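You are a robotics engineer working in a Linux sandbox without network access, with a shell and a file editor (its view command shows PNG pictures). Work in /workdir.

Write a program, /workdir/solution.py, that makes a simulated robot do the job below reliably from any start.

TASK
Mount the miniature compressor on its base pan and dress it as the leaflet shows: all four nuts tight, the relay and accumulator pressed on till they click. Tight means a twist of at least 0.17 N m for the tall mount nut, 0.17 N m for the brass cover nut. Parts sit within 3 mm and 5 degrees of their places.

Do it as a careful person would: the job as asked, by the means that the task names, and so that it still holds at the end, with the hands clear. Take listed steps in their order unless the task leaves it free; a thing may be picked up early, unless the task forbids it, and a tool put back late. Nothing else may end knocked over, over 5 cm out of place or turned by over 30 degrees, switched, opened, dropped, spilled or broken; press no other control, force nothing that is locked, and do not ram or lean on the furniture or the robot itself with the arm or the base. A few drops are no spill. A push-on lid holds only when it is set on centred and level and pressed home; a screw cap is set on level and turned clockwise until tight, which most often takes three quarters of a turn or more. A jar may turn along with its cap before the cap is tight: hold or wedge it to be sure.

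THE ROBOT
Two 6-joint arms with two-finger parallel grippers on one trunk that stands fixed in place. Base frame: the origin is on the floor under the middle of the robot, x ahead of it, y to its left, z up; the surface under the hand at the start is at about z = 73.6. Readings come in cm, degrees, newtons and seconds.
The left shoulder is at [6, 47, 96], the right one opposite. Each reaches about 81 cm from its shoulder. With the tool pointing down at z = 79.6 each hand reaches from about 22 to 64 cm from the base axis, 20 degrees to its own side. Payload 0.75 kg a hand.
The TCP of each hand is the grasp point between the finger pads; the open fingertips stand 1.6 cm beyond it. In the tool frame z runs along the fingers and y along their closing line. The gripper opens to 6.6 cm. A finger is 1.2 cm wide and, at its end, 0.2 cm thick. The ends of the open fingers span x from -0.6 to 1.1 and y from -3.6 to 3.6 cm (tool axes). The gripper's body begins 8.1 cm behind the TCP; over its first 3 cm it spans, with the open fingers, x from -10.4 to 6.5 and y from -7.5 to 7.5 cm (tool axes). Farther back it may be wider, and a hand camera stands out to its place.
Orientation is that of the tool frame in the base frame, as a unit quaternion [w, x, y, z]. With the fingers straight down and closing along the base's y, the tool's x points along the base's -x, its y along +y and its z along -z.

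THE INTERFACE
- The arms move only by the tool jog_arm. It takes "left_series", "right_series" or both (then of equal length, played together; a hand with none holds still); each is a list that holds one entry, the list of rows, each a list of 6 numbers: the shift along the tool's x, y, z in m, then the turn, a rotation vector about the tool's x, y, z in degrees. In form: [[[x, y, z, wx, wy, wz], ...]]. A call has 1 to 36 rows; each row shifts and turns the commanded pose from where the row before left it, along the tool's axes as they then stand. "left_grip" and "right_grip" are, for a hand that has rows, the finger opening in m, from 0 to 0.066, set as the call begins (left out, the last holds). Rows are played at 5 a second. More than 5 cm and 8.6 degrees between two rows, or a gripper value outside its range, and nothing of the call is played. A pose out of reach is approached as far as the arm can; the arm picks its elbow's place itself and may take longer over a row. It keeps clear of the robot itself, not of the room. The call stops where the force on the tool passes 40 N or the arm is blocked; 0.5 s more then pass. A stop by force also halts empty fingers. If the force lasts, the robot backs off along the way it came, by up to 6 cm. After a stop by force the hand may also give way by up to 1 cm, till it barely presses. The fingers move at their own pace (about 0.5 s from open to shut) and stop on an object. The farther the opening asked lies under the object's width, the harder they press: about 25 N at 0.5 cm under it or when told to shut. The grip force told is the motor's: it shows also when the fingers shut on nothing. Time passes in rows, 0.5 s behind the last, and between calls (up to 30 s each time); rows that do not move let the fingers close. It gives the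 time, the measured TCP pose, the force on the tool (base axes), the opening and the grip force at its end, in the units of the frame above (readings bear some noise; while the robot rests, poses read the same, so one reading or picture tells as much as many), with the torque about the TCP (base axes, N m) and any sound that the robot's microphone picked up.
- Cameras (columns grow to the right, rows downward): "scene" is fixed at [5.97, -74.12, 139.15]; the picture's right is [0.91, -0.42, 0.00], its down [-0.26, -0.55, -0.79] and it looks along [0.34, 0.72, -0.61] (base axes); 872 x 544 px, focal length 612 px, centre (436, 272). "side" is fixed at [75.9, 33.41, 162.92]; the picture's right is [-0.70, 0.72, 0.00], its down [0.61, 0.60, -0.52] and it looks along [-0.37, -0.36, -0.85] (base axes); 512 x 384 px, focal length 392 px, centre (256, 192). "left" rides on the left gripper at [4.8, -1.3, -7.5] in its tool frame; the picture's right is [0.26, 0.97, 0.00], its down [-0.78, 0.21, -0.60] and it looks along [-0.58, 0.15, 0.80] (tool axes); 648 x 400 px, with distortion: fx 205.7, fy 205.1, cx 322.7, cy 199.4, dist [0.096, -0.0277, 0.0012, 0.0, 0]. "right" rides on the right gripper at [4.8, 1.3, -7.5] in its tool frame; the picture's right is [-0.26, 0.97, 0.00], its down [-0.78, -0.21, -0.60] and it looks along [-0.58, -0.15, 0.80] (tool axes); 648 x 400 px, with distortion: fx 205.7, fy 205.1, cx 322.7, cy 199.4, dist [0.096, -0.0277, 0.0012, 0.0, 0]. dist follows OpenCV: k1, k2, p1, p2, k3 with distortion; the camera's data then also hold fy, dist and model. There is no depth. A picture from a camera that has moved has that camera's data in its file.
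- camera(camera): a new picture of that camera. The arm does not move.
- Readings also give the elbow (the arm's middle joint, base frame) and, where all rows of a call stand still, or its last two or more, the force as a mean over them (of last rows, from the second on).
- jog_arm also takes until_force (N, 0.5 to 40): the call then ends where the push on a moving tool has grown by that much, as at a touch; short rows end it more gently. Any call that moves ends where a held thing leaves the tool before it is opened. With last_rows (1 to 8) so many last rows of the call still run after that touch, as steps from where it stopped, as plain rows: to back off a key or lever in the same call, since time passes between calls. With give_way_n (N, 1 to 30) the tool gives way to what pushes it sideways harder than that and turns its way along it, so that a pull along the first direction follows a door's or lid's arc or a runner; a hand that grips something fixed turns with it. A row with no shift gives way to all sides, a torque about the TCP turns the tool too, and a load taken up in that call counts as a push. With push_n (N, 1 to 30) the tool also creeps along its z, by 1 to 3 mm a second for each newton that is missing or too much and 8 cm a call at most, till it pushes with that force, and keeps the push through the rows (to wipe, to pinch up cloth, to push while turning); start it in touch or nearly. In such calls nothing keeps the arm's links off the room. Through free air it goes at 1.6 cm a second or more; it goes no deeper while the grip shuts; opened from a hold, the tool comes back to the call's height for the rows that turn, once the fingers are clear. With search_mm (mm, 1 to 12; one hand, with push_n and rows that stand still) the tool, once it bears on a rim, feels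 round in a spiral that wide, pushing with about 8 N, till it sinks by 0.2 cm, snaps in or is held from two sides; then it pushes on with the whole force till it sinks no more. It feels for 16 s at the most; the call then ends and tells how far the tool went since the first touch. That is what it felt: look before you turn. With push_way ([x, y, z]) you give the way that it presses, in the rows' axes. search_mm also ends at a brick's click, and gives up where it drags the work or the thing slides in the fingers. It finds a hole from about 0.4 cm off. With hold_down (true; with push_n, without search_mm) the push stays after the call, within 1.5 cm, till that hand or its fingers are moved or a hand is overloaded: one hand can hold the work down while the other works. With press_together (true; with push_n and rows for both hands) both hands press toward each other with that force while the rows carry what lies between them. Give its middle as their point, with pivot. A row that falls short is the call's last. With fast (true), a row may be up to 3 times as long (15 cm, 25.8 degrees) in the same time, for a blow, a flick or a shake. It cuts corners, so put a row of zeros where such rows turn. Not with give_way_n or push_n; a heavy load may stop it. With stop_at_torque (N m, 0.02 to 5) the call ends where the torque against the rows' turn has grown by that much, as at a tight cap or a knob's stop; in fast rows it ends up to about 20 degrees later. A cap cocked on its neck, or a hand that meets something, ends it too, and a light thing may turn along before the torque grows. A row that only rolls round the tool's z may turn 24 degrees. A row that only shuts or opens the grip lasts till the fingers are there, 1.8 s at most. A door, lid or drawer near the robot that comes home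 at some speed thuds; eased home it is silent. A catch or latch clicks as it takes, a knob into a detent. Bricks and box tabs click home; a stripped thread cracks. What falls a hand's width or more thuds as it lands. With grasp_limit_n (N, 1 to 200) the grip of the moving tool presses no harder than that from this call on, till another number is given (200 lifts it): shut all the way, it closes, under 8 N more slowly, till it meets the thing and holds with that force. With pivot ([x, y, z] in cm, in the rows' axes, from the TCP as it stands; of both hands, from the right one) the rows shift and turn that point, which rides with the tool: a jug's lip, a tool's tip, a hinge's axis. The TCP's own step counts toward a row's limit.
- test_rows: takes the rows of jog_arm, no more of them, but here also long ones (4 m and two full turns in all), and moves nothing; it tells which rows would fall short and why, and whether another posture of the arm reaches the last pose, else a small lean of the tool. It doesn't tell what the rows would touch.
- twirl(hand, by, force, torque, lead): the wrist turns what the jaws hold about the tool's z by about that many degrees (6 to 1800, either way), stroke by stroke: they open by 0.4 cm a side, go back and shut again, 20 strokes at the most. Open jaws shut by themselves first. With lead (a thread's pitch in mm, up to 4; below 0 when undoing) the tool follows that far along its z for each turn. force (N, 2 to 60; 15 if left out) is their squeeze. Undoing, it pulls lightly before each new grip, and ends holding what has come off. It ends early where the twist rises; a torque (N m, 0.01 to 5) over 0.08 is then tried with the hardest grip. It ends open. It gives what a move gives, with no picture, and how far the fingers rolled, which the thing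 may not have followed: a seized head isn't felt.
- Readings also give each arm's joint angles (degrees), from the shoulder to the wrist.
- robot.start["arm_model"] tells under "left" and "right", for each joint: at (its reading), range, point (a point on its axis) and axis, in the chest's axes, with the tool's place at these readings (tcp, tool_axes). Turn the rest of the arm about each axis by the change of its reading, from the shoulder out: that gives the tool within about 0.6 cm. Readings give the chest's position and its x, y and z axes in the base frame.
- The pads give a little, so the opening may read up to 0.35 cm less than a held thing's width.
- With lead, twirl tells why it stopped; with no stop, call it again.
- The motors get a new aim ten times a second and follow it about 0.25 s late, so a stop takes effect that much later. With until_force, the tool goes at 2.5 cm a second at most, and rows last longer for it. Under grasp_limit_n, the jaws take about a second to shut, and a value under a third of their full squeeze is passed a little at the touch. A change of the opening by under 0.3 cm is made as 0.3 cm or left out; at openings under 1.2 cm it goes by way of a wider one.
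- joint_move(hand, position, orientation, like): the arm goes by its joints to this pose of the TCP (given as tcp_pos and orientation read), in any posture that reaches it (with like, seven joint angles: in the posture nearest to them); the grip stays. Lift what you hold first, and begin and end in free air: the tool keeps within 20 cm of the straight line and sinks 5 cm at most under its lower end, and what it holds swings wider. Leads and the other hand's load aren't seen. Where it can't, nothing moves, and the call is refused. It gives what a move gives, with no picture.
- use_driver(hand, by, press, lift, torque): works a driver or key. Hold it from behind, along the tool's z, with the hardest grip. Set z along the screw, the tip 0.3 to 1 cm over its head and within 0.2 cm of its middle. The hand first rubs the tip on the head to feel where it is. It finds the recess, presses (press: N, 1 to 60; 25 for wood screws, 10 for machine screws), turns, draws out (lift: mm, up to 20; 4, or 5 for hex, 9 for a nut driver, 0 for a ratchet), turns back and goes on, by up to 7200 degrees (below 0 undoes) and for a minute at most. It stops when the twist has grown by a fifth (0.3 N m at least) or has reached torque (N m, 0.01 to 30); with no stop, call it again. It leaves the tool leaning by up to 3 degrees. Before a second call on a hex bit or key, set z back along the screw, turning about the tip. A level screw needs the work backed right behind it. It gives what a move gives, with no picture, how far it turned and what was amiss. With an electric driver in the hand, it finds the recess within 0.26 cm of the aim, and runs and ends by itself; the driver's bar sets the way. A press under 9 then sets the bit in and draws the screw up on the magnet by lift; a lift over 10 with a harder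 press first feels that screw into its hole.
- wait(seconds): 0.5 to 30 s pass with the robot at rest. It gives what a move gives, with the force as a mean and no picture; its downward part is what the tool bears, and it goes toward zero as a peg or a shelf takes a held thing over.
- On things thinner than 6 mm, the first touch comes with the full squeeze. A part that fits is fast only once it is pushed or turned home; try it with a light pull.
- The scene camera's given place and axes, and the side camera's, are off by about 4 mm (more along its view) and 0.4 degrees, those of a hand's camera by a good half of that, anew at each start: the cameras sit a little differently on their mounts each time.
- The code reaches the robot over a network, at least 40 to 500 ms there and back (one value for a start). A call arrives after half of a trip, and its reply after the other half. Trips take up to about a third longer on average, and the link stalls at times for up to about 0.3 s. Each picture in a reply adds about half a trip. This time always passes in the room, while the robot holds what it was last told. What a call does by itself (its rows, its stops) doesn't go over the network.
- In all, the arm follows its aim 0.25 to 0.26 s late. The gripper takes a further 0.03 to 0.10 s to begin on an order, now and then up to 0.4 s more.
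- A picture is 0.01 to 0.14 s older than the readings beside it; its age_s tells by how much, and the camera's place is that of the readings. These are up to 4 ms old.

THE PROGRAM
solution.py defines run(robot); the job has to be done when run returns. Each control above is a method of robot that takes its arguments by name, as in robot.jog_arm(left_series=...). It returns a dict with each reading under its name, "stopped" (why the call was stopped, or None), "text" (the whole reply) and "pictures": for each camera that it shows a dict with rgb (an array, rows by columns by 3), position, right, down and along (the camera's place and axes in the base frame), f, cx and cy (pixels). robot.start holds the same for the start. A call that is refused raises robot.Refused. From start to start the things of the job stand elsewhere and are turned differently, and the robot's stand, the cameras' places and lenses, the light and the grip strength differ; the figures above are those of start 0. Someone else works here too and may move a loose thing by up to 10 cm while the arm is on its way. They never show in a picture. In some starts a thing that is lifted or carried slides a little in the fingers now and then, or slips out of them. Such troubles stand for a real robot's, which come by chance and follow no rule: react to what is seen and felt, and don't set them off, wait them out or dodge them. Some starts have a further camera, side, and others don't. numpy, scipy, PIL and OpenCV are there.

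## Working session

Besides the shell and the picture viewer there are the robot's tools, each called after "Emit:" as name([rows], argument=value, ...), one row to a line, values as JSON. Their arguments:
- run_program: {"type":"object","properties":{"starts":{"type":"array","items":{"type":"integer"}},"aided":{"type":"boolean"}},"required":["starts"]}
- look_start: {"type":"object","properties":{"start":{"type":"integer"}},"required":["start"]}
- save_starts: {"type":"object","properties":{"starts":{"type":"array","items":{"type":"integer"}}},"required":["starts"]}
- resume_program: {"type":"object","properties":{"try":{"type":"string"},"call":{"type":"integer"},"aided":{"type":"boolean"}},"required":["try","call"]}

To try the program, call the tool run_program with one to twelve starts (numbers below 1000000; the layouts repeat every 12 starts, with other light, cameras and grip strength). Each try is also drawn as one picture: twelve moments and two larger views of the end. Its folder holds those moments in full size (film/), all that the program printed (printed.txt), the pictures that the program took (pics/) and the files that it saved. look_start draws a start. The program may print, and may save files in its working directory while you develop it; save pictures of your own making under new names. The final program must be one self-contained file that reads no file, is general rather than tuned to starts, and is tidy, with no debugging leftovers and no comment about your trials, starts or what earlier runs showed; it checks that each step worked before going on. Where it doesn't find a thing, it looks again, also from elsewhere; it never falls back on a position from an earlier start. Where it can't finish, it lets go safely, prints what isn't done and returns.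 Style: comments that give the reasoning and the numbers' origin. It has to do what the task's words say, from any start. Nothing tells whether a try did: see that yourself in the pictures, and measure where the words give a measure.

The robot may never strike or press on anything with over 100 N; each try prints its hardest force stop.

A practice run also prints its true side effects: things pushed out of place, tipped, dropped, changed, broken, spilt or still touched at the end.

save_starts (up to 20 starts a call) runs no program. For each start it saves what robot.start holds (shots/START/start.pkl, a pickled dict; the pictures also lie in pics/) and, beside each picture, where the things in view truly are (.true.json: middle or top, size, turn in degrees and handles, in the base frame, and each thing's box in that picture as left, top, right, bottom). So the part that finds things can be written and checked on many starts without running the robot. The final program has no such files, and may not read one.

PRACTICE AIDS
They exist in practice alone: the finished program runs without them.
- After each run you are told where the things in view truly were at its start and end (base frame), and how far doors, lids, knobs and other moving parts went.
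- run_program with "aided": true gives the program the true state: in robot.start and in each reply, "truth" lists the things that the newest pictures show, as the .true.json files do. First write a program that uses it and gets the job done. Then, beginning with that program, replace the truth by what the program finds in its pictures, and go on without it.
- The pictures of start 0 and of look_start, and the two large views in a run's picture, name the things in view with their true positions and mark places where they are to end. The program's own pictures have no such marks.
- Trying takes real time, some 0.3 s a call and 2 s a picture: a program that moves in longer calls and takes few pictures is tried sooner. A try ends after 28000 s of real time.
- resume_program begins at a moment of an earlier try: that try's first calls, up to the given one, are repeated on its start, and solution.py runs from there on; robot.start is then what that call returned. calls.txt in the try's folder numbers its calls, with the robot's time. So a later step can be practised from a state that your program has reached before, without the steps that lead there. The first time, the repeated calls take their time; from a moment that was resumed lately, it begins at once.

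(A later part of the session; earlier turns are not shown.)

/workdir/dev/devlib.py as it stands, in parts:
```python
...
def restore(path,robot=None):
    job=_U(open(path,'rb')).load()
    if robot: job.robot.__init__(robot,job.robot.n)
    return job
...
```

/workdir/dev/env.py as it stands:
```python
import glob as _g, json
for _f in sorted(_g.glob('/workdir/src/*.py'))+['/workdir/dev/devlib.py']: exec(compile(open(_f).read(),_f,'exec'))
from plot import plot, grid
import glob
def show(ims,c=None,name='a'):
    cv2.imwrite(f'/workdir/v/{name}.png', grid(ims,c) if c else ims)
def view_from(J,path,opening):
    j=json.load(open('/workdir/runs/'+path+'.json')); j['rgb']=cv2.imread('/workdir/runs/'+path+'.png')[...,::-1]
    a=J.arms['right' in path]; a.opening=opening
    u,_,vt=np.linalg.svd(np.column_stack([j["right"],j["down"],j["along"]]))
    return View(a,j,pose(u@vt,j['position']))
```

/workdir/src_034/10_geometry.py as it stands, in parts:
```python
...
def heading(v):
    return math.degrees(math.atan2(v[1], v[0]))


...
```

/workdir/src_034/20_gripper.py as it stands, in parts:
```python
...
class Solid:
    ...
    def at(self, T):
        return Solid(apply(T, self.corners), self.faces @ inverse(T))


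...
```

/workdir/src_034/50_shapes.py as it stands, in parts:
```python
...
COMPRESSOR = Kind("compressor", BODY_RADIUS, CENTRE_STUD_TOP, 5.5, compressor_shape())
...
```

```bash
cd /workdir; kill 15393; cat src/30_arm.py; cat dev/devlib.py dev/main.py; cat /tmp/o0.txt
```

```text
# ---------------------------------------------------------------------------------------------
# One arm: its readings, their calibration, and moves that allow for its soft joints.
# ---------------------------------------------------------------------------------------------

# The unknown errors of an arm, with the spread to be expected of each: joint zeros, sag of four
# joints under gravity, the base's shift and lean, the hand camera's turn and shift on its mount.
ERROR_SPREAD = np.array([3.0] * 6 + [0.3] * 4 + [0.3] * 3 + [0.2] * 2 + [0.25] * 3 + [0.3] * 3)
# Measured on the arms in free air: a joint's command leads its reading by its gravity load times
# the first figure, and by the second (friction) in the way it last moved.
GRAVITY_LEAD = np.array([0.0, -1.16, -0.5, -0.4, -0.2, 0.0])
FRICTION_LEAD = np.array([0.08, 0.88, 0.42, 0.12, 0.24, 0.12])
# N m per radian, from how the force readings grow with a joint's lag.
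STIFFNESS = np.array([63.0, 260.0, 270.0, 80.0, 100.0, 9.0])
# A row may be 5 cm and 8.6 degrees long, a pure roll 24 degrees.
ROW_SHIFT, ROW_TURN, ROW_ROLL = 4.5, 8.2, 23.0
FULL_GRIP = 200    # the value that lifts the limit on the grip


def gravity_loads(q):
    """The share of its greatest gravity load that each joint bears."""
    upper, fore, twist, pitch = np.radians([q[1] + 11, q[1] + q[2], q[3], q[4]])
    return np.array([0, 0.6 * (math.sin(upper) + math.sin(fore)), math.sin(fore),
                     -math.sin(pitch) * math.sin(fore) * math.sin(twist),
                     math.cos(pitch) * math.sin(fore) * math.cos(twist) + math.sin(pitch) * math.cos(fore), 0])


def row_count(A, B, shift=ROW_SHIFT, turn=ROW_TURN):
    D = inverse(A) @ B
    return max(1, math.ceil(norm(D[:3, 3]) / shift), math.ceil(norm(rotvec(D)) / turn))


def eased(count):
    """Shares of a way for count full rows, with shorter ones at the ends so that nothing swings."""
    steps = np.array([0.5] + [1.0] * (count - 1) + [0.4, 0.1])
    return np.cumsum(steps) / steps.sum()


class Arm:
    def __init__(self, robot, hand):
        self.robot, self.hand = robot, hand
        self.chain = Chain(hand, [6, -47 * MIRROR[hand], 96])
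        self.mounts, self.clicked = [], False
        self.set_errors(np.zeros(len(ERROR_SPREAD)))
        self.note(robot.start)
        self.command = self.q.copy()
        self.command_known = False
        self.way, self.trim = np.zeros(6), np.zeros(6)
        self.held, self.hold, self.taken_from, self.depth_error = None, None, None, 0.0

    # Readings

    def note(self, reply):
        """The tool's pose is told more finely than the joint angles, so these are taken from it."""
        w, *xyz = reply[self.hand + "_orientation"]
        R = spatial.transform.Rotation.from_quat([*xyz, w]).as_matrix()
        flipped = reply[self.hand + "_joint angles"][5] < 0
        self.q = self.chain.solve(pose(R, reply[self.hand + "_tcp_pos"]), flipped)
        self.opening = reply[self.hand + "_gripper_width"]
        self.force = np.array(reply[self.hand + "_force"], float)
        self.moment = np.array(reply[self.hand + "_moment"], float)
        self.clicked |= bool(re.search("heard.*(snap|click)", reply["text"]))
        self.stopped = bool(reply["stopped"]) or "out of reach" in reply["text"]

    def set_errors(self, errors):
        self.errors = errors
        shoulder = self.chain.shoulder
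        self.base = pose(rot([*errors[13:15], 0]), shoulder + errors[10:13]) @ pose(None, -shoulder)
        self.mount_error = pose(rot(errors[15:18]), errors[18:21])

    def joint_errors(self, q):
        """What the joints truly stand beyond their readings q."""
        return self.errors[:6] + gravity_loads(q) * [0, *self.errors[6:10], 0]

    def tool_at(self, q):
        return self.base @ self.chain.forward(q + self.joint_errors(q))

    def camera_at(self, q):
        return self.tool_at(q) @ self.mount @ self.mount_error

    @property
    def tool(self):
        return self.tool_at(self.q)

    @property
    def weight(self):
        return self.held.kind.weight if self.held else 0.0

    def joints_for(self, T):
        """The readings at which the tool truly stands at T."""
        q = self.chain.solve(inverse(self.base) @ T)
        return q - self.joint_errors(q - self.errors[:6])

    def jacobian(self, q, point):
        """How a point of the tool shifts (cm) and the tool turns with a degree of each joint."""
        T = self.chain.forward(q)
        moved = [self.chain.forward(q + step) for step in 1e-3 * np.eye(6)]
        return np.array([[*(apply(U, point) - apply(T, point)), *rotvec(U[:3, :3] @ T[:3, :3].T)] for U in moved]).T / 1e-3

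    def lead_for(self, q, point, force, moment=(0, 0, 0)):
        """How far the joints' commands must lead for a point of the tool to exert a force."""
        J = self.jacobian(q, point)
        return np.degrees((np.degrees(J[:3].T @ force) / 100 + J[3:].T @ moment) / STIFFNESS)

    def overreach(self, T):
        """How much too far out the tool is for the shoulder to raise the compressor. That joint's motor
        stalls with the middle of hand and load 53 cm from it; beyond, it can still hold and lower them."""
        return max(0.0, norm((apply(T, [0, 0, -6]) - self.chain.shoulder)[:2]) - 51.5)

    def holding(self, q):
        """The command that holds the arm at the readings q, with what it carries."""
        command = q + GRAVITY_LEAD * gravity_loads(q) + self.trim
        return command + self.lead_for(q, PAD, self.weight * UP) if self.weight else command

    def look(self):
        """A picture from this hand's camera."""
        picture = self.robot.camera(camera=self.hand)["pictures"][self.hand]
        u, _, vt = np.linalg.svd(np.column_stack([picture["right"], picture["down"], picture["along"]]))
        told = pose(u @ vt, picture["position"])
        if len(self.mounts) < 12:
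            # Readings are rounded, so the camera's nominal mount is a mean over the first pictures.
            self.mounts.append(inverse(self.chain.forward(self.q)) @ told)
            self.mount = np.mean(self.mounts, axis=0)
        return View(self, picture, told)

    # Moves

    def send(self, rows, opening=None, **options):
        """Play rows, in as many calls as it takes. It ends early where the robot stops a call."""
        if opening is not None:
            options[self.hand + "_grip"] = min(0.066, max(0.0, opening / 100))
        for first in range(0, len(rows), 36):
            self.note(self.robot.jog_arm(**{self.hand + "_series": [rows[first:first + 36]]}, **options))
            if self.stopped or "push_n" in options:
                stopped = self.stopped
                self.regain_command()
                self.stopped = stopped
                break

    def play(self, commands, **options):
        """Send joint commands as rows."""
        rows, T = [], self.chain.forward(self.command)
        for q in commands:
            start, end = T, self.chain.forward(q)
            count = row_count(start, end)
            for i in range(1, count + 1):
                before, T = T, between(start, end, i / count)
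                step = inverse(before) @ T
                rows.append(np.concatenate([step[:3, 3] / 100, rotvec(step)]).round(7).tolist())
        self.command = np.array(commands[-1])
        self.send(rows, **options)

    def roll(self, by, pace=ROW_ROLL, still=0, **options):
        """Turn about the tool's z, clockwise as the wrist sees it, and then keep still for some rows."""
        count = max(1, math.ceil(abs(by) / pace))
        self.command[5] += by * MIRROR[self.hand]
        self.send([[0.0] * 5 + [float(by / count)]] * count + [[0.0] * 6] * still, **options)

    def restate(self, q):
        """Rows are relative, so they carry any error in the command on; a joint move sets it anew."""
        T = self.chain.forward(q)
        x, y, z, w = spatial.transform.Rotation.from_matrix(T[:3, :3]).as_quat().tolist()
        self.command = np.array(q, float)
        try:
            self.note(self.robot.joint_move(hand=self.hand, position=T[:3, 3].tolist(), orientation=[w, x, y, z],
                                            like=np.insert(q, 2, 0.0).tolist()))
            self.command_known = not self.stopped
        except self.robot.Refused:
            self.command_known = False

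    def regain_command(self):
        """Stay put. The robot moves the command by itself at a stop, in a push, and where it leads far."""
        self.way[:] = 0
        self.restate(self.holding(self.q))

    def without_shoulder(self, q, last):
        """The joints that give q's height and lean without raising the shoulder, and so farther out."""
        T = self.tool_at(q)
        for shift in np.arange(0, 20, 0.05):
            q = self.joints_for(shifted(T, shift * unit((T[:3, 3] - self.chain.shoulder) * [1, 1, 0])))
            if q[1] >= last[1]:
                break
        return q

    def follow(self, goals, free=True, **options):
        """Pass through these joint readings. Each joint's command leads by what gravity and
        friction take; part of what a move through free air still misses is added to the next."""
        last, commands = self.q, []
        for q in goals:
            if self.weight and q[1] < last[1] and self.overreach(self.tool_at(last)) > 1.2:
                q = self.without_shoulder(q, last)
            self.way = np.clip(self.way + (q - last) / 0.2, -1, 1)
            last = q
            commands.append(self.holding(q) + FRICTION_LEAD * (1 + self.weight / 16) * self.way)
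        self.play(commands, **options)
        if free and not self.stopped:
            if not self.command_known or np.abs(last - self.q + self.trim).max() > 1.3:
                log("   WATCHDOG", last - self.q, self.trim)
                self.restate(self.command)
            self.trim = np.clip(self.trim + 0.4 * (last - self.q), -1.2, 1.2)

    def glide(self, T, pace=1.0, start=None, **options):
        """Go straight to T, by pace cm a row."""
        start = self.tool if start is None else start
        shares = eased(row_count(start, T, pace, min(ROW_TURN, 5 * pace)))
        self.follow([self.joints_for(between(start, T, t)) for t in shares], **options)

    def lift(self, height):
        """Rise straight up. A load holds the soft joints back, so the aim goes on by what is missing."""
        start, aim = self.tool, 0.0
        while self.miss(start)[2] < height - 0.4 and aim < height + 2.5:
            before, aim = aim, aim + height - self.miss(start)[2]
            self.glide(shifted(start, aim * UP), 0.5, shifted(start, before * UP), free=False)
            if self.stopped:
                break

    def miss(self, T, point=PAD):
        return apply(self.tool, point) - apply(T, point)

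    def nudge(self, shift, point):
        """A small level step, made by waist and wrist alone: shoulder and elbow stick."""
        J = self.jacobian(self.q, point) * np.array([[10, 10, 0, 1, 1, 1]]).T
        change = np.zeros(6)
        change[[0, 3, 4, 5]] = np.linalg.lstsq(J[:, [0, 3, 4, 5]], [*(10 * shift[:2]), 0, 0, 0, 0], rcond=None)[0]
        self.trim += 0.5 * change
        self.play([self.command + change])

    def settle(self, T, point=PAD, within=0.06, within_height=0.2):
        """Correct in free air until the given point of the tool is where T has it. A move
        scatters by 0.7 mm sideways and 2 mm in height, so this takes a few tries. Returns
        whether it came near at least."""
        for _ in range(10):
            miss = self.miss(T, point)
            if self.borne() > 7:
                break
            if abs(miss[2]) > within_height:
                self.glide(T, 0.4)
            elif norm(miss[:2]) > within:
                self.nudge(-0.9 * miss, point)
            else:
                break
        return norm(self.miss(T, point)) < 0.3 + within_height

    def pause(self, rows=3, **options):
        self.send([[0.0] * 6] * rows, **options)

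    def set_opening(self, opening):
        self.pause(4, opening=opening)

    def squeeze(self, force=FULL_GRIP):
        self.pause(4 if force == FULL_GRIP else 6, opening=0.0, grasp_limit_n=force)

    # Moves in touch

    def rest(self, T=None, point=PAD, push=0.0):
        """Aim at T without a lead for friction, so that nothing creeps, and let a point of the tool
        press straight down. Merely aiming lower would also push sideways, as the joints give unevenly."""
        q = self.q if T is None else self.joints_for(T)
        goal = self.holding(q) + self.lead_for(q, point, -push * UP)
        self.way[:] = 0
        self.play([self.command + share * (goal - self.command) for share in (0.4, 0.8, 1, 1)])

    def press(self, T, point, push):
        """Press down on what the tool touches, on the plumb line through T."""
        self.rest(shifted(T, self.miss(T, point)[2] * UP), point, push)

    def borne(self):
        """The force with which something bears the tool. Friction alone reads as up to 4 N."""
        return self.force[2] + self.weight

    def lower(self, T, point, lowest):
        """Sink along the plumb line through T till something bears the tool, or till it has passed
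        the lowest height. Returns the height above T."""
        aim = self.miss(T, point)[2]
        while aim > lowest - 0.8 and self.miss(T, point)[2] > lowest and self.borne() < 5.5:
            step = min(0.4, self.miss(T, point)[2] - lowest + 0.15)
            self.follow([self.joints_for(shifted(T, (aim - share * step) * UP)) for share in (0.4, 0.75, 1)], free=False)
            aim -= step
            log("    lower", aim, self.miss(T, point), self.force)
        return self.miss(T, point)[2]
import pickle, time, os, sys, traceback
np.set_printoptions(suppress=True, precision=2, linewidth=200)
def dump_views(views, name='views.pkl', **extra):
    out = []
    for v in views:
        out.append(dict(hand=v.arm.hand, told=v.told, opening=v.opening, png=cv2.imencode('.png', v.rgb)[1], focal=v.focal, centre=v.centre, dist=v.dist, mount=v.arm.mount, errors=v.arm.errors))
    pickle.dump(dict(views=out, **extra), open(name, 'wb'))
def load_views(name):
    D = pickle.load(open(name, 'rb')); arms = {}; views = []
    for d in D['views']:
        h = d['hand']
        if h not in arms:
            a = arms[h] = Arm.__new__(Arm); a.hand = h; a.chain = Chain(h, [6, -47 * MIRROR[h], 96]); a.mount = d['mount']; a.set_errors(d['errors'])
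        arms[h].opening = d['opening']
        views.append(View(arms[h], dict(rgb=cv2.imdecode(d['png'], 1), f=d['focal'][0], fy=d['focal'][1], cx=d['centre'][0] + .5, cy=d['centre'][1] + .5, dist=d['dist']), d['told']))
    return [arms[h] for h in HANDS if h in arms], views, D
LOG = None
def log(*a):
    s = ' '.join(f'{x:.2f}' if isinstance(x, (float, np.floating)) else str(x) for x in a)
    if LOG: LOG.write(s + '\n'); LOG.flush()
    else: print(s)
def overlay(fit, size=240, radius=None, centre=None, raw=False):
    ims=[]
    c = fit.T[:3,3] if centre is None else apply(fit.T, centre)
    radius = radius or 1.3*np.linalg.norm(np.vstack([s.corners for s in fit.shape.solids]), axis=1).max()
    for s in fit.sights:
        v=s.view; d=c-v.eye; z=unit(d); x=unit(np.cross(z,UP+[1e-3,0,0])); y=np.cross(z,x)
        a=np.linspace(-radius,radius,size); X,Y=np.meshgrid(a,a)
        im=cv2.remap(v.rgb,v.project(c+X[...,None]*x+Y[...,None]*y).astype(np.float32),None,cv2.INTER_CUBIC)[...,::-1]
        im=(255*(im/255.)**0.75).astype(np.uint8).copy()
        o=Outline(s,fit.shape,fit.T)
        if o.count and not raw:
            g,cl=o.nearest_edges(0.02); r=o.points-v.eye; r=r/(r@z)[:,None]*norm(d)
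            for p,ok in zip(r,(cl>0.3)&(abs(g)<0.02+0.7*o.pixel)):
                cv2.circle(im,(int((p@x/radius+1)/2*(size-1)*16),int((p@y/radius+1)/2*(size-1)*16)),14,(0,255,0) if ok else (255,0,255),-1,cv2.LINE_AA,4)
        ims.append(im)
    return ims
class Logged:
    """Wraps the robot: counts and logs calls."""
    def __init__(self, robot, n=0): self._r=robot; self.start=robot.start; self.Refused=robot.Refused; self.n=n; self.last=robot.start
    def __getstate__(self): return dict(n=self.n)
    def __setstate__(self, s): self.n=s['n']
    def __getattr__(self, name):
        if name.startswith('_'): raise AttributeError(name)
        def call(**kw):
            try: r=getattr(self._r,name)(**kw)
            except self._r.Refused as e: log('   REFUSED',name,str(e)[:300]); raise
            self.n+=1
            if name!='camera':
                self.last=r
                hs=[kw['hand']] if 'hand' in kw else [h for h in HANDS if h+'_series' in kw]
                extra=[l for l in r['text'].split('\n') if l and not l.startswith(('left_','right_','clock','chest','stops so far'))]
                for h in hs: log('     #',self.n,name,h[0],len(kw.get(h+'_series',[[]])[0]),{k:v for k,v in kw.items() if k not in(h+'_series','hand','position','orientation','like')} or '',r['clock'],r[h+'_tcp_pos'],'F',r[h+'_force'],'w',r[h+'_gripper_width'],r[h+'_grip_force'],r['stopped'] or '',' | '.join(extra)[:400])
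            return r
        return call
SNAPS=[0]
def snap(fit):
    SNAPS[0]+=1; os.makedirs('snap',exist_ok=True)
    big=fit.shape is COMPRESSOR.shape
    ims=overlay(fit,360 if big or fit.shape is PAN else 200,10 if big else None,[0,0,4] if big else None)
    if ims: cv2.imwrite(f'snap/{SNAPS[0]:03d}.jpg',np.hstack(ims[:4]))
    return f'snap{SNAPS[0]}'
class _P(pickle.Pickler):
    def persistent_id(self,o):
        if isinstance(o,type) and globals().get(o.__name__) is o: return o.__name__
        if type(o) is Kind: return next(k for k,v in globals().items() if v is o)
        if type(o) is Shape: return next((k if v is o else k+'.shape' for k,v in globals().items() if v is o or (type(v) is Kind and v.shape is o)),None)
class _U(pickle.Unpickler):
    def persistent_load(self,k): return eval(k)
def checkpoint(job,name):
    _P(open(f'ck_{job.robot.n}.pkl','wb')).dump(job); log('CHECKPOINT',name,job.robot.n,'cpu',time.process_time())
def restore(path,robot=None):
    job=_U(open(path,'rb')).load()
    if robot: job.robot.__init__(robot,job.robot.n)
    return job
TNAMES={'tall nut':'mount nut','rubber mount':'rubber mount','red bush':'bush','relay':'relay','brass nut':'brass','protector':'protector','cover':'terminal','compressor':'miniature','accumulator':'accum','base pan':'base pan'}
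def truth(J,kind,p):
    t=[t for t in getattr(J.robot,'last',{}).get('truth',[]) if TNAMES[kind.name] in t['name']]
    if not t: return ''
    t=min(t,key=lambda t:norm(np.array(t['centre'])-p)); return f"TRUE {t['handles'][0] if 'handles' in t else t['centre']} y{t['yaw']:.0f} t{t['tilt']}"
KEEP=True
def keep(J,part,views):
    if KEEP:
        import io
        b=io.BytesIO(); _P(b).dump((J.room,part)); os.makedirs('close',exist_ok=True); dump_views(views,f'close/{SNAPS[0]:03d}.pkl',room=b.getvalue(),truth=J.robot.last.get('truth'))
    return ''
def run(robot):
    global LOG; LOG=open('log.txt','w')
    import traceback
    if RESUME: job=restore('/workdir/runs/'+RESUME,robot)
    else: job=Job(Logged(robot)); job.next=0
    if not hasattr(job,'done'): job.done=set(job.placed)
    try:
        for _ in range(23):
            if job.next>=UPTO or not job.open_steps(): break
            job.attempt([job.explore,job.bring_pan_near,job.mount_next][min(2,job.next)])
            job.next=job.next+1 if job.next<2 else 2+len(job.done)
            checkpoint(job,str(job.next))
        print('DONE' if not job.open_steps() else 'UPTO',job.robot.n,job.robot.last['clock'],time.process_time())
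    except Trouble as t: print('GAVE UP',job.next,t); log('GAVE UP',t)
    except Exception: print(traceback.format_exc()[-600:]); log(traceback.format_exc()); return
    job.withdraw()
```

```bash
sleep 420; cat /tmp/o0.txt /tmp/o1.txt /tmp/o2.txt /tmp/o3.txt
```

```text
L11 cpu 112 legs 10 looks 36 acc:r18>18L acc:l20>20L cov:r9>20 cov:l20>20 bra:r36>40 cov:l10>10 [DRAW 5.7 l [-9.  5.  2.] lean20 0.1 asl151-> [4.1 1.3] 2] [DRAW 3.8 l [-5.  5.  4.] lean40 0.9 asl26-> [3.8 1.8] -0] [DRAW 4.8 r [-5. -8.  4.] lean40 0.7 asl158-> [4. 2.] -0] []TROUBLE the pan could not be drawn into reach <module>/bring_pan_near
L11_11_0,0,1.5 cpu 109 legs 45 looks 172 acc:r18>18L acc:l20>20L cov:r8>20 cov:l20>20 bra:r40>40 pro:l30>30 [DRAW 5.5 r [-5. -8.  4.] lean40 0.7 asl6-> [-3.9 -5.7] -17] bra:l0>0 [DRAW 3.1 l [-9.  5.  2.] lean20 0.9 asl19-> [-8.3 -2.3] -20] mou:l30>30 mou:r30>30! mou:l9>20! mou:l15>30 mou:r20>20! SLIDE[-11.  -3.]0.0 com:r40(8)>40OVER0.0 SLIDE[-0. -0.]0.0 com:r40>40(5)OVER6.3! [DRAW 3.6 r [-9. -3.  2.] lean30 0.9 asl149-> [ 1. -1.] -14] [DRAW 6.2 l [-9.  3.  2.] lean40 0.7 asl178-> [ 3.7 -2.7] -6] acc:l0>0L cov:l10>10 nut:l48>40 nut:l20>20 bra:l0>0 bus:l0>0 bus:l0>0 bus:l20>20 rel:l0>0 pro:l0>0 [DRAW 5.8 l [-5.  5.  4.] lean50 0.8 asl21-> [-6.3 21.6] -37] bus:l0>0! bus:l10>10! bus:l0>0! nut:l0>0! nut:l0>0! nut:l20>20L nut:l50(3)>40 nut:l0>0! acc:l0>0L acc:l40>50! pro:l0>0! rel:l0>0! cov:l0>0! bra:l0>0!
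L10_10_6,4,0 cpu 71 legs 17 looks 48 com:r20>20OVER0.0 acc:r1>0L pro:r10>10 [DRAW 2.3 r [-5. -8.  4.] lean10 1.0 asl16-> [ 0.8 -5.9] 1] mou:r30>30! mou:l6>30(3)! mou:l14>10 mou:r40(3)>40 mou:r0>0! com:r30>30(3)OVER3.2! [DRAW 2.5 r [-9. -9.  2.] lean0 0.7 asl177-> [ 4. -2.] 2] [DRAW 3.8 l [-9.  5.  2.] lean20 0.7 asl171-> [ 4. -2.] 2] [DRAW 2.5 r [-5. -8.  4.] lean20 1.0 asl12-> [ 4. -2.] 2] [DRAW 3.0 l [-9.  5.  2.] lean20 0.9 asl7-> [ 4. -2.] 2] [DRAW 2.5 r [-5. -8.  4.] lean20 1.0 asl168-> [ 4. -2.] 2] [DRAW 3.0 l [-9.  5.  2.] lean20 0.9 asl173-> [ 4. -2.] 2] []TROUBLE the pan could not be drawn into reach <module>/mount/bring_pan_near
L0 cpu 61 legs 29 looks 144 cov:r0>0 [DRAW 1.2 r [-9. -9.  2.] lean0 0.9 asl14-> [-1.1 -3. ] -6] mou:l0>0 mou:r20>20! mou:l10>10! mou:l0>0 mou:r20>20! com:r10>10OVER0.2! bus:r0>0! bus:l10>10! bus:l0>0 bus:r20>20! nut:l0>0 nut:r30>30 nut:r0>0! nut:l15>0L nut:r50>40 nut:r0>0! nut:l0>0 nut:r30>30 nut:r0>0! acc:r41>50! pro:r0>0L pro:r40(3)>50 pro:r0>0! rel:l20>20! cov:r0>0! bra:r40>50 bra:r0>0!
L1 cpu 71 legs 35 looks 148 acc:r29>30L bra:r1>1 [DRAW 4.0 r [-9. -1.  2.] lean30 0.9 asl8-> [-8.1 -3.5] 3] mou:l30>30 mou:r20>20! mou:l19>20! mou:l19>20 mou:r20>20! SLIDE[-7. -6.]0.1 com:r29(5)>30OVER3.1! [DRAW 4.1 r [-9. -3.  2.] lean30 0.8 asl178-> [1.2 2.5] 0] nut:l1>1 bus:l1>1 rel:l2>1L [DRAW 3.4 l [-5.  5.  4.] lean30 0.9 asl13-> [-8.3 17.5] -24] bus:l1>1! bus:l19>20! bus:l1>1! nut:l1>1! nut:l1>1! nut:l9>10 nut:l1>1! acc:r40>50! pro:r9>10 pro:l20>20! rel:l1>30L rel:r40>49 rel:l30>30 rel:l1>1! cov:r9>10 cov:l39>40 cov:l1>1! bra:r10>10 bra:l30>30 bra:l1>1!
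L2 cpu 58 legs 33 looks 144 cov:r0>0 bra:r0>0 [DRAW 1.2 r [-9. -3.  2.] lean0 0.9 asl9-> [-7.9 -4.3] -2] mou:r32>10! mou:l10>10 mou:r20>20! mou:l10>10 mou:r20>20! cov:r30>30 SLIDE[-4. -1.]0.0 com:r20(3)>20OVER0.0! bus:r30>30 bus:r0>0! bus:l30>30! bus:l0>0 bus:r20>20! nut:l10>10 nut:r20>20 nut:r0>0! nut:l20>20 nut:r20>20 nut:r0>0! nut:l20>20 nut:r20>20 nut:r0>0! acc:r42(3)>50! pro:r0>0! rel:l5>0 rel:r40(4)>50L rel:r40>50 rel:r0>0! cov:r30>30! bra:r0>0!
L3 cpu 51 legs 31 looks 140 cov:r6>11 [DRAW 0.9 r [-9. -1.  2.] lean1 0.9 asl18-> [-7. -2.] -0] mou:r20>20! mou:l20>20! mou:l17>40 mou:r20>20! SLIDE[-7. -3.]0.0 com:r30(5)>30OVER0.0! bus:l1>1 bus:r20>19 bus:r1>1! bus:l18>50 bus:l20>20! bus:l0>0L bus:r50>40 bus:r10>10! nut:r30>29 nut:r1>1! nut:l1>1 nut:r20>19 nut:r1>1! nut:l1>1 nut:r20>19 nut:r1>1! acc:r1>0L acc:r40>49! pro:r1>1! rel:l1>1 rel:r20>20! cov:r1>1! bra:r1>1!
L4 cpu 38 legs 25 looks 104 nut:r0>0 [DRAW 1.6 r [-9. -7.  2.] lean0 0.8 asl13-> [ 2.1 -0.1] -1] mou:l30>30 mou:r20>20! mou:r16>10! mou:l10>10 mou:r20>20! com:r10>10OVER0.0! bus:l40>40 bus:r0>0! bus:l10>10 bus:r10>10! bus:l10>10 bus:r10>10! nut:l10>10 nut:r0>0! nut:r0>0! nut:l30>30 nut:r0>0! acc:r24>50! pro:r0>0! rel:l10>10 rel:r10>10! cov:r9>20! bra:r0>0!
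L6 cpu 69 legs 27 looks 132 rel:r0>0 pro:r0>0 [DRAW 3.0 r [ 6. -2.  4.] lean20 1.0 asl11-> [1.4 1.1] -11] mou:l20>20 mou:r20>20! mou:l9>30! mou:l2>20 mou:r20>20! com:r20>20OVER0.4! bus:l10>10 bus:r0>0! bus:l20>20! bus:l1>0L bus:l40>50 bus:r10>10! nut:l0>0 nut:r0>0! nut:l20>20 nut:l32>30L nut:l50>40 nut:r0>0! nut:r0>0! acc:r51(3)>40! pro:r0>0! rel:r0>0! cov:r7>20! bra:r0>0!
L7 cpu 41 legs 23 looks 100 mou:r20>20! mou:r13>20! mou:l3>20 mou:r0>0! com:r20>20OVER0.6! bus:l30>30 bus:r0>0! bus:l10>10 bus:r10>10! bus:l10>10 bus:r10>10! nut:l10>10 nut:r0>0! nut:l20>20 nut:r0>0! nut:l40>40 nut:r0>0! acc:r42(3)>50! pro:r20>20! rel:l10>10 rel:r10>10! cov:r9>20! bra:r0>0!
L8 cpu 62 legs 31 looks 144 acc:r0>0L [DRAW 1.7 r [-9. -5.  2.] lean0 0.7 asl14-> [-2.2 -3.7] 2] mou:l20>20 mou:r10>10! mou:l10>10! mou:l16>40 mou:r0>0! com:r10>10OVER0.1! bus:r20>20! bus:l10>10! bus:l20>20 bus:r30>30! nut:l0>0 nut:r30>30 nut:r0>0! nut:l20>20 nut:r30>30 nut:r0>0! nut:l0>0 nut:r30>30 nut:r0>0! acc:r0>0L acc:r40>50! pro:r0>0! rel:l51(3)>40 rel:r30>30 rel:r0>0! cov:r3>20! bra:r15>0L bra:r50>40 bra:r0>0!
L9 cpu 44 legs 23 looks 120 bra:r0>0 pro:r0>0 [DRAW 1.1 r [-9. -5.  2.] lean0 0.9 asl18-> [-5.7 -4.7] -4] mou:l20>20! mou:l10>10! mou:l15>30! SLIDE[-0. -0.]0.0 com:r20>20OVER0.3! bus:l30>30! bus:l10>10! bus:l30>30! nut:l0>0 nut:r30>30 nut:r0>0! nut:l0>0! nut:l0>0 nut:r30>30 nut:r0>0! acc:r43>50! pro:r0>0! rel:l10>10! cov:r0>0! bra:r0>0!
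```

```bash
cd /workdir; python3 - <<'E'
import cv2,numpy as np
a=[cv2.imread(f'v/dry{s}.png') for s in ('10_10_6,4,0','11_11_0,0,1.5')]
cv2.imwrite('v/a.png',np.hstack(a))
E
cat dev/q.py; cat dev/tl.py; ls runs | tr '\n' ' '; cat sm
```

```text
import sys,json; sys.path.insert(0,'/workdir')
import solution as S
from solution import *
def told(run,n,hand):
    j=json.load(open(f'/workdir/runs/{run}/pics/{n:03d}_{hand}.json'))
    u,_,vt=np.linalg.svd(np.column_stack([j['right'],j['down'],j['along']])); return pose(u@vt,j['position']),j
def view(J,run,n,hand,opening):
    arm=J.arms[HANDS.index(hand)]; T,j=told(run,n,hand); j['rgb']=cv2.imread(f'/workdir/runs/{run}/pics/{n:03d}_{hand}.png')[...,::-1]; arm.opening=opening
    return View(arm,j,T)
import glob,re,os
@functools.lru_cache(None)
def picmap(run):
    calls=[int(l.split()[0]) for l in open(f'/workdir/runs/{run}/calls.txt') if 'camera' in l]
    pics=sorted((int(os.path.basename(f).split('_')[0]),os.path.basename(f).split('_')[1][:-4]) for f in glob.glob(f'/workdir/runs/{run}/pics/*.png') if not os.path.basename(f).startswith('000'))
    assert len(calls)==len(pics),(len(calls),len(pics))
    return dict(zip(calls,pics))
def cview(J,run,n,opening):
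    k,h=picmap(run)[n]; return view(J,run,k,h,opening)
def lines(run):
    n=0
    for l in open(f'/workdir/runs/{run}/log.txt'):
        m=re.match(r'\s+# (\d+) ',l)
        if m: n=int(m[1]); w=float(re.search(r' w (\S+)',l)[1])
        elif n: yield n,w,l.strip()
def nums(s): return [np.array([float(x) for x in v.replace(',',' ').split()]) for v in re.findall(r'\[([^\]]*)\]',s)]
def job_at(run,n):
    k=max(k for k in (int(f.split('_')[-1][:-4]) for f in glob.glob(f'/workdir/runs/{run}/ck_*.pkl')) if k<=n); return restore(f'/workdir/runs/{run}/ck_{k}.pkl')
def planview(J,name='/workdir/v/a.png',truth=None):
    R=J.room; im=np.full((560,900,3),255,np.uint8); Bi=inverse(R.board.T); P=lambda p:(lambda p:(int(470-p[1]*9),int(220-p[0]*9)))(apply(Bi,p))
    for th in R.things():
        for p in apply(th.T,th.shape.skin): cv2.circle(im,P(p),1,(0,0,0) if not th.kind else (0,0,200),-1)
        if th.kind: cv2.putText(im,th.kind.name[:3],P(th.at),0,0.5,(200,0,0))
    for p in [*R.clutter,*R.lane]: cv2.circle(im,P(p),1,(0,160,0),-1)
    for t in truth or []: cv2.drawMarker(im,P(np.array(t['centre'])),(255,0,255),1,8)
    for a in J.arms:
        for r in (57,68): cv2.circle(im,P(a.chain.shoulder),int(r*9),(255,150,0))
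    cv2.imwrite(name,im)
from env import *
import lay,env
NAMES={'mount nut':TALL_NUT,'rubber mount':MOUNT,'bush':BUSH,'relay':RELAY,'brass':BRASS_NUT,'protector':PROTECTOR,'terminal':COVER,'miniature':COMPRESSOR,'accum':ACCUMULATOR}
def case(s):
    arms,V,D=load_views(f'../runs/009_start{s}/views.pkl')
    R=Room(); B,P=pickle.load(open(f'bp{s}.pkl','rb')); R.board=Thing(BOARD,B); R.pan=Thing(PAN,P)
    S=list(lay.things(s).values())
    b=[t for t in S if 'board' in t['name']]; p=[t for t in S if 'base pan' in t['name']]
    Rz=rot_z(heading(B[:3,0]))
    TB=pose(Rz,b[0]['centre'][:2]+[b[0]['foot_top_z'][0]+.9]) if b else pose(Rz,p[0]['centre'][:2]+[p[0]['foot_top_z'][0]])@pose(None,[-3.9,-1.5,0])
    T=[(k,apply(B@inverse(TB),t['handles'][0][:2]+[t['foot_top_z'][0]] if k is COMPRESSOR else t['centre']),t['tilt']) for t in S for n,k in NAMES.items() if n in t['name']]
    return arms,V,D['spots'],R,T
002_start0 003_start0 003_start12 004_start0 005_start0 006_start0 007_start0 008_start0 009_start0 009_start1 009_start10 009_start11 009_start2 009_start3 009_start4 009_start5 009_start6 009_start7 009_start8 009_start9 010_start0 011_start0 012_start1 012_start5 013_start7 014_start7 015_start7 016_start7 017_start7 018_start7 019_start7 020_start7 021_start7 022_start7 023_start7 024_start7 025_start7 026_start0 026_start1 026_start7 026_start9 027_start0 028_start0 028_start1 028_start7 028_start9 029_start0 029_start10 029_start3 029_start4 029_start6 029_start7 029_start8 029_start9 030_start3 031_start3 032_start12 032_start13 032_start14 032_start15 032_start16 032_start17 032_start18 032_start19 032_start20 032_start21 032_start22 032_start23 033_start24 033_start25 033_start26 033_start27 033_start28 033_start29 033_start30 033_start31 033_start32 033_start33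 033_start34 033_start35 034_start36 034_start37 034_start38 034_start39 034_start40 034_start41 034_start42 034_start43 034_start44 034_start45 034_start46 034_start47 #!/bin/bash
# sm RUN: troubles per start
for d in /workdir/runs/$1_start*; do echo "== $(basename $d) $(grep -c MOUNTED $d/log.txt) mounted, $(grep -c WATCHDOG $d/log.txt) wd, $(grep -c '^LEG' $d/log.txt) legs"; /workdir/lg $(basename $d) | awk '/^# /{n=$2} /TROUBLE|trouble over|REFUSED|stuck|confirm|Error/{print n, $0} /^# .*(passed its limit|blocked|thud|crack|out of reach)/{print}' | cut -c1-${W:-200}; done
```

View /workdir/v/a.png

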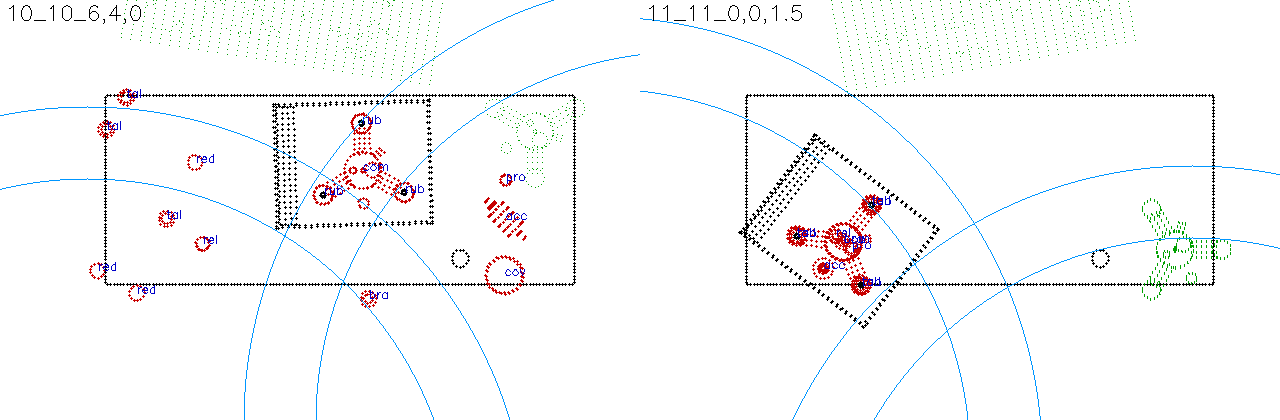

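```bash
cd /workdir/dev; cat > /tmp/b.py <<'E'
from q import *
rows=[]
for d in sorted(glob.glob('/workdir/runs/03[234]_start*')+glob.glob('/workdir/runs/029_start*')):
    ck=sorted(glob.glob(d+'/ck_*.pkl'),key=lambda f:int(f.split('_')[-1][:-4]))
    if not ck: continue
    try: J=restore(ck[0])
    except Exception as e: continue
    s=int(d.split('start')[1]); R=J.room
    c=[p for p in R.parts if p.kind is COMPRESSOR]
    rows.append((s%12,s,R.board.at.round(1),round(heading(R.board.T[:3,0]),1),R.pan.at.round(1),c[0].at.round(0) if c else None))
for r in sorted(rows,key=lambda r:r[:2]): print(*r)
E
PYTHONPATH=. python3 /tmp/b.py; cat /tmp/o2.txt /tmp/o3.txt | grep -E '^L(5|10|11)'
```

```text
Traceback (most recent call last):
  File "/tmp/b.py", line 1, in <module>
    from q import *
  File "/workdir/dev/q.py", line 2, in <module>
    import solution as S
  File "/workdir/solution.py", line 6, in <module>
    import cv2
ModuleNotFoundError: No module named 'cv2'
```

```bash
cd /workdir/dev; echo $PYTHONPATH; cp /tmp/b.py tmpb.py; python3 tmpb.py; cat /tmp/o2.txt /tmp/o3.txt | grep -E '^L(5|10|11)'
```

```text
0 0 [44.4 -4.1 74.4] 2.1 [48.2 -2.5 74.5] [ 49. -28.  75.]
0 12 [44.5 -4.1 74.8] 2.1 [48.3 -2.4 74.8] [ 49. -28.  75.]
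0 24 [44.5 -4.1 75.4] 2.1 [48.3 -2.4 75.5] [ 49. -28.  75.]
0 36 [44.4 -4.1 75.6] 2.1 [48.3 -2.5 75.6] [ 49. -28.  76.]
1 13 [56.9 -1.9 74.8] 10.6 [60.4  0.3 74.7] [ 65. -25.  75.]
1 25 [56.9 -1.9 73.7] 10.6 [60.5  0.3 73.5] [ 65. -25.  74.]
1 37 [56.9 -1.8 75.3] 10.6 [60.5  0.4 75.2] [ 65. -25.  75.]
2 14 [54.4 -8.  75. ] 7.0 [58.1 -6.  74.9] [ 62. -33.  75.]
2 26 [54.6 -8.  74.6] 7.0 [58.3 -6.  74.6] [ 62. -33.  75.]
2 38 [54.5 -7.9 74.4] 7.0 [58.2 -6.  74.4] [ 62. -33.  74.]
3 3 [52.6 -8.3 73.7] 6.8 [56.3 -6.2 73.7] [ 68. -37.  74.]
3 15 [52.6 -8.3 74.4] 6.8 [56.3 -6.3 74.4] [ 68. -37.  74.]
3 27 [52.6 -8.3 74.1] 6.8 [56.3 -6.3 74.1] [ 68. -37.  74.]
3 39 [52.6 -8.3 73.9] 6.8 [56.3 -6.3 73.9] [ 68. -37.  74.]
4 4 [ 47.3 -15.   75.3] -13.4 [ 51.5 -14.4  75.2] [ 45. -40.  75.]
4 16 [ 47.3 -15.1  74.7] -13.4 [ 51.4 -14.5  74.7] [ 45. -40.  75.]
4 28 [ 47.3 -14.9  74.6] -13.4 [ 51.4 -14.4  74.6] [ 45. -40.  75.]
4 40 [ 47.3 -15.   75.6] -13.4 [ 51.5 -14.5  75.6] [ 45. -40.  76.]
5 17 [55.  -1.5 74.7] 10.8 [58.6  0.7 74.7] [ 63. -25.  75.]
5 29 [55.1 -1.5 76.2] 10.7 [58.7  0.7 76.2] [ 64. -25.  76.]
5 41 [55.  -1.5 74.7] 10.7 [58.6  0.6 74.7] [ 63. -25.  75.]
6 6 [ 46.  -11.1  74. ] -4.5 [50.  -9.8 74. ] [ 48. -36.  74.]
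6 18 [ 46.1 -11.1  74.2] -4.5 [50.1 -9.9 74.2] [ 48. -36.  74.]
6 30 [ 46.  -11.1  74.2] -4.5 [50.  -9.8 74.3] [ 48. -36.  74.]
6 42 [ 46.1 -11.2  74.6] -4.6 [ 50.1 -10.   74.6] [ 48. -36.  75.]
7 7 [ 46.4 -14.7  75.4] -14.6 [ 50.6 -14.1  75.4] [ 40. -40.  75.]
7 19 [ 46.5 -14.7  74.6] -14.6 [ 50.7 -14.1  74.6] [ 41. -40.  75.]
7 31 [ 46.4 -14.6  75.6] -14.6 [ 50.6 -14.1  75.6] [ 41. -40.  76.]
7 43 [ 46.4 -14.8  74.2] -14.7 [ 50.6 -14.2  74.2] [ 40. -40.  74.]
8 8 [46.5 -4.3 74.2] -7.3 [50.5 -3.3 74.2] [ 47. -29.  74.]
8 20 [46.4 -4.3 74.1] -7.3 [50.5 -3.3 74.1] [ 47. -29.  74.]
8 32 [46.4 -4.3 74.3] -7.3 [50.5 -3.2 74.3] [ 47. -29.  74.]
8 44 [46.5 -4.3 74.7] -7.3 [50.6 -3.3 74.7] [ 47. -29.  75.]
9 9 [43.2  2.3 75.5] 8.2 [46.8  4.3 75.5] [ 52. -22.  76.]
9 21 [43.1  2.3 74. ] 8.2 [46.8  4.3 74.1] [ 52. -22.  74.]
9 33 [43.1  2.3 74.7] 8.3 [46.8  4.3 74.8] [ 52. -22.  75.]
9 45 [43.1  2.2 74. ] 8.2 [46.8  4.2 74. ] [ 52. -22.  74.]
10 10 [45.8 -6.4 75.8] -12.1 [50.  -5.8 75.8] [ 47. -26.  76.]
10 22 [46.  -6.5 74.1] -12.1 [50.1 -5.8 74. ] [ 47. -26.  74.]
10 34 [45.8 -6.5 75.1] -12.1 [49.9 -5.8 75. ] [ 47. -26.  75.]
10 46 [51.8 -2.5 74.3] -12.1 [55.9 -1.9 74.3] [ 53. -22.  74.]
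11 23 [60.3  0.3 75.5] 14.1 [63.8  2.8 75.5] [ 71. -29.  76.]
11 35 [60.4  0.3 74.2] 14.0 [63.8  2.7 74.1] [ 71. -29.  74.]
11 47 [60.4  0.3 75.7] 14.0 [63.8  2.8 75.7] [ 71. -29.  76.]
```

```bash
cd /workdir/dev; ls ../runs/034_start46/ck_* ../runs/034_start47/ck_*; ps aux | grep dry.py | wc -l; cp ../v/dry11.png /tmp/d47.png; CK=/workdir/runs/034_start46/ck_54.pkl python3 dry.py 10; cat /tmp/o2.txt /tmp/o3.txt | grep -E '^L(5|10|11)'
```

```text
../runs/034_start46/ck_268.pkl
../runs/034_start46/ck_318.pkl
../runs/034_start46/ck_369.pkl
../runs/034_start46/ck_445.pkl
../runs/034_start46/ck_54.pkl
../runs/034_start47/ck_317.pkl
../runs/034_start47/ck_54.pkl
3
L10 cpu 67 legs 16 looks 44 com:r20>20OVER0.0 acc:r1>0L pro:r3>0 [DRAW 2.3 r [-5. -8.  4.] lean10 1.0 asl16-> [ 0.8 -5.9] 1] mou:r30>30! mou:l7>30(3)! mou:l16>40 mou:r10>10! com:r30>30OVER3.2! [DRAW 2.5 r [-9. -9.  2.] lean0 0.7 asl176-> [ 4. -2.] 2] [DRAW 3.9 l [-9.  5.  2.] lean20 0.7 asl171-> [ 4. -2.] 2] [DRAW 2.5 r [-5. -8.  4.] lean20 1.0 asl12-> [ 4. -2.] 2] [DRAW 3.1 l [-9.  5.  2.] lean20 0.9 asl7-> [ 4. -2.] 2] [DRAW 2.5 r [-5. -8.  4.] lean20 1.0 asl168-> [ 4. -2.] 2] [DRAW 3.1 l [-9.  5.  2.] lean20 0.9 asl173-> [ 4. -2.] 2] []TROUBLE the pan could not be drawn into reach <module>/mount/bring_pan_near
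L5 cpu 74 legs 33 looks 148 cov:r40>40 bra:r0>0L pro:r1>1 [DRAW 3.0 r [-9. -1.  2.] lean20 0.9 asl14-> [-8.  -2.8] 1] mou:l20>20 mou:r20>20! mou:l10>20! mou:l9>30 mou:r10>10! SLIDE[-6. -2.]0.0 com:r30(5)>30OVER2.4! bus:l1>1 [DRAW 3.1 r [-9. -5.  2.] lean20 0.8 asl173-> [1.2 4.6] -1] nut:l1>1 nut:l1>1 rel:l1>1 [DRAW 2.7 l [-5.  5.  4.] lean10 1.0 asl4-> [-8.9 14.3] -11] bus:l1>1! bus:l11>10! bus:l14>20! nut:l1>1! nut:l1>1! nut:l1>1! acc:r42>50! pro:r1>1 pro:l30>30 pro:l1>1! rel:l1>1! cov:r30>30! bra:r0>0L bra:r40>50 bra:l30>30 bra:l1>1!
L10 cpu 91 legs 29 looks 136 com:r0>0OVER0.0 acc:r1>0L pro:r0>0 [DRAW 2.0 r [-5. -8.  4.] lean0 1.0 asl3-> [ 1.3 -3.2] -2] mou:r10>10! mou:l4>20! mou:l14>10 mou:r30>30! com:r20>20OVER0.0! bus:l10>10 bus:r10>10! bus:l20>20! bus:l0>0 bus:r10>10! nut:l0>0 nut:r30>30 nut:r0>0! nut:l20>20 nut:r30>30 nut:r0>0! nut:l10>10 nut:r30>30 nut:r0>0! acc:r50(3)>40! pro:r0>0! rel:l0>0 rel:r20>20! cov:r0>0! bra:r0>0!
```

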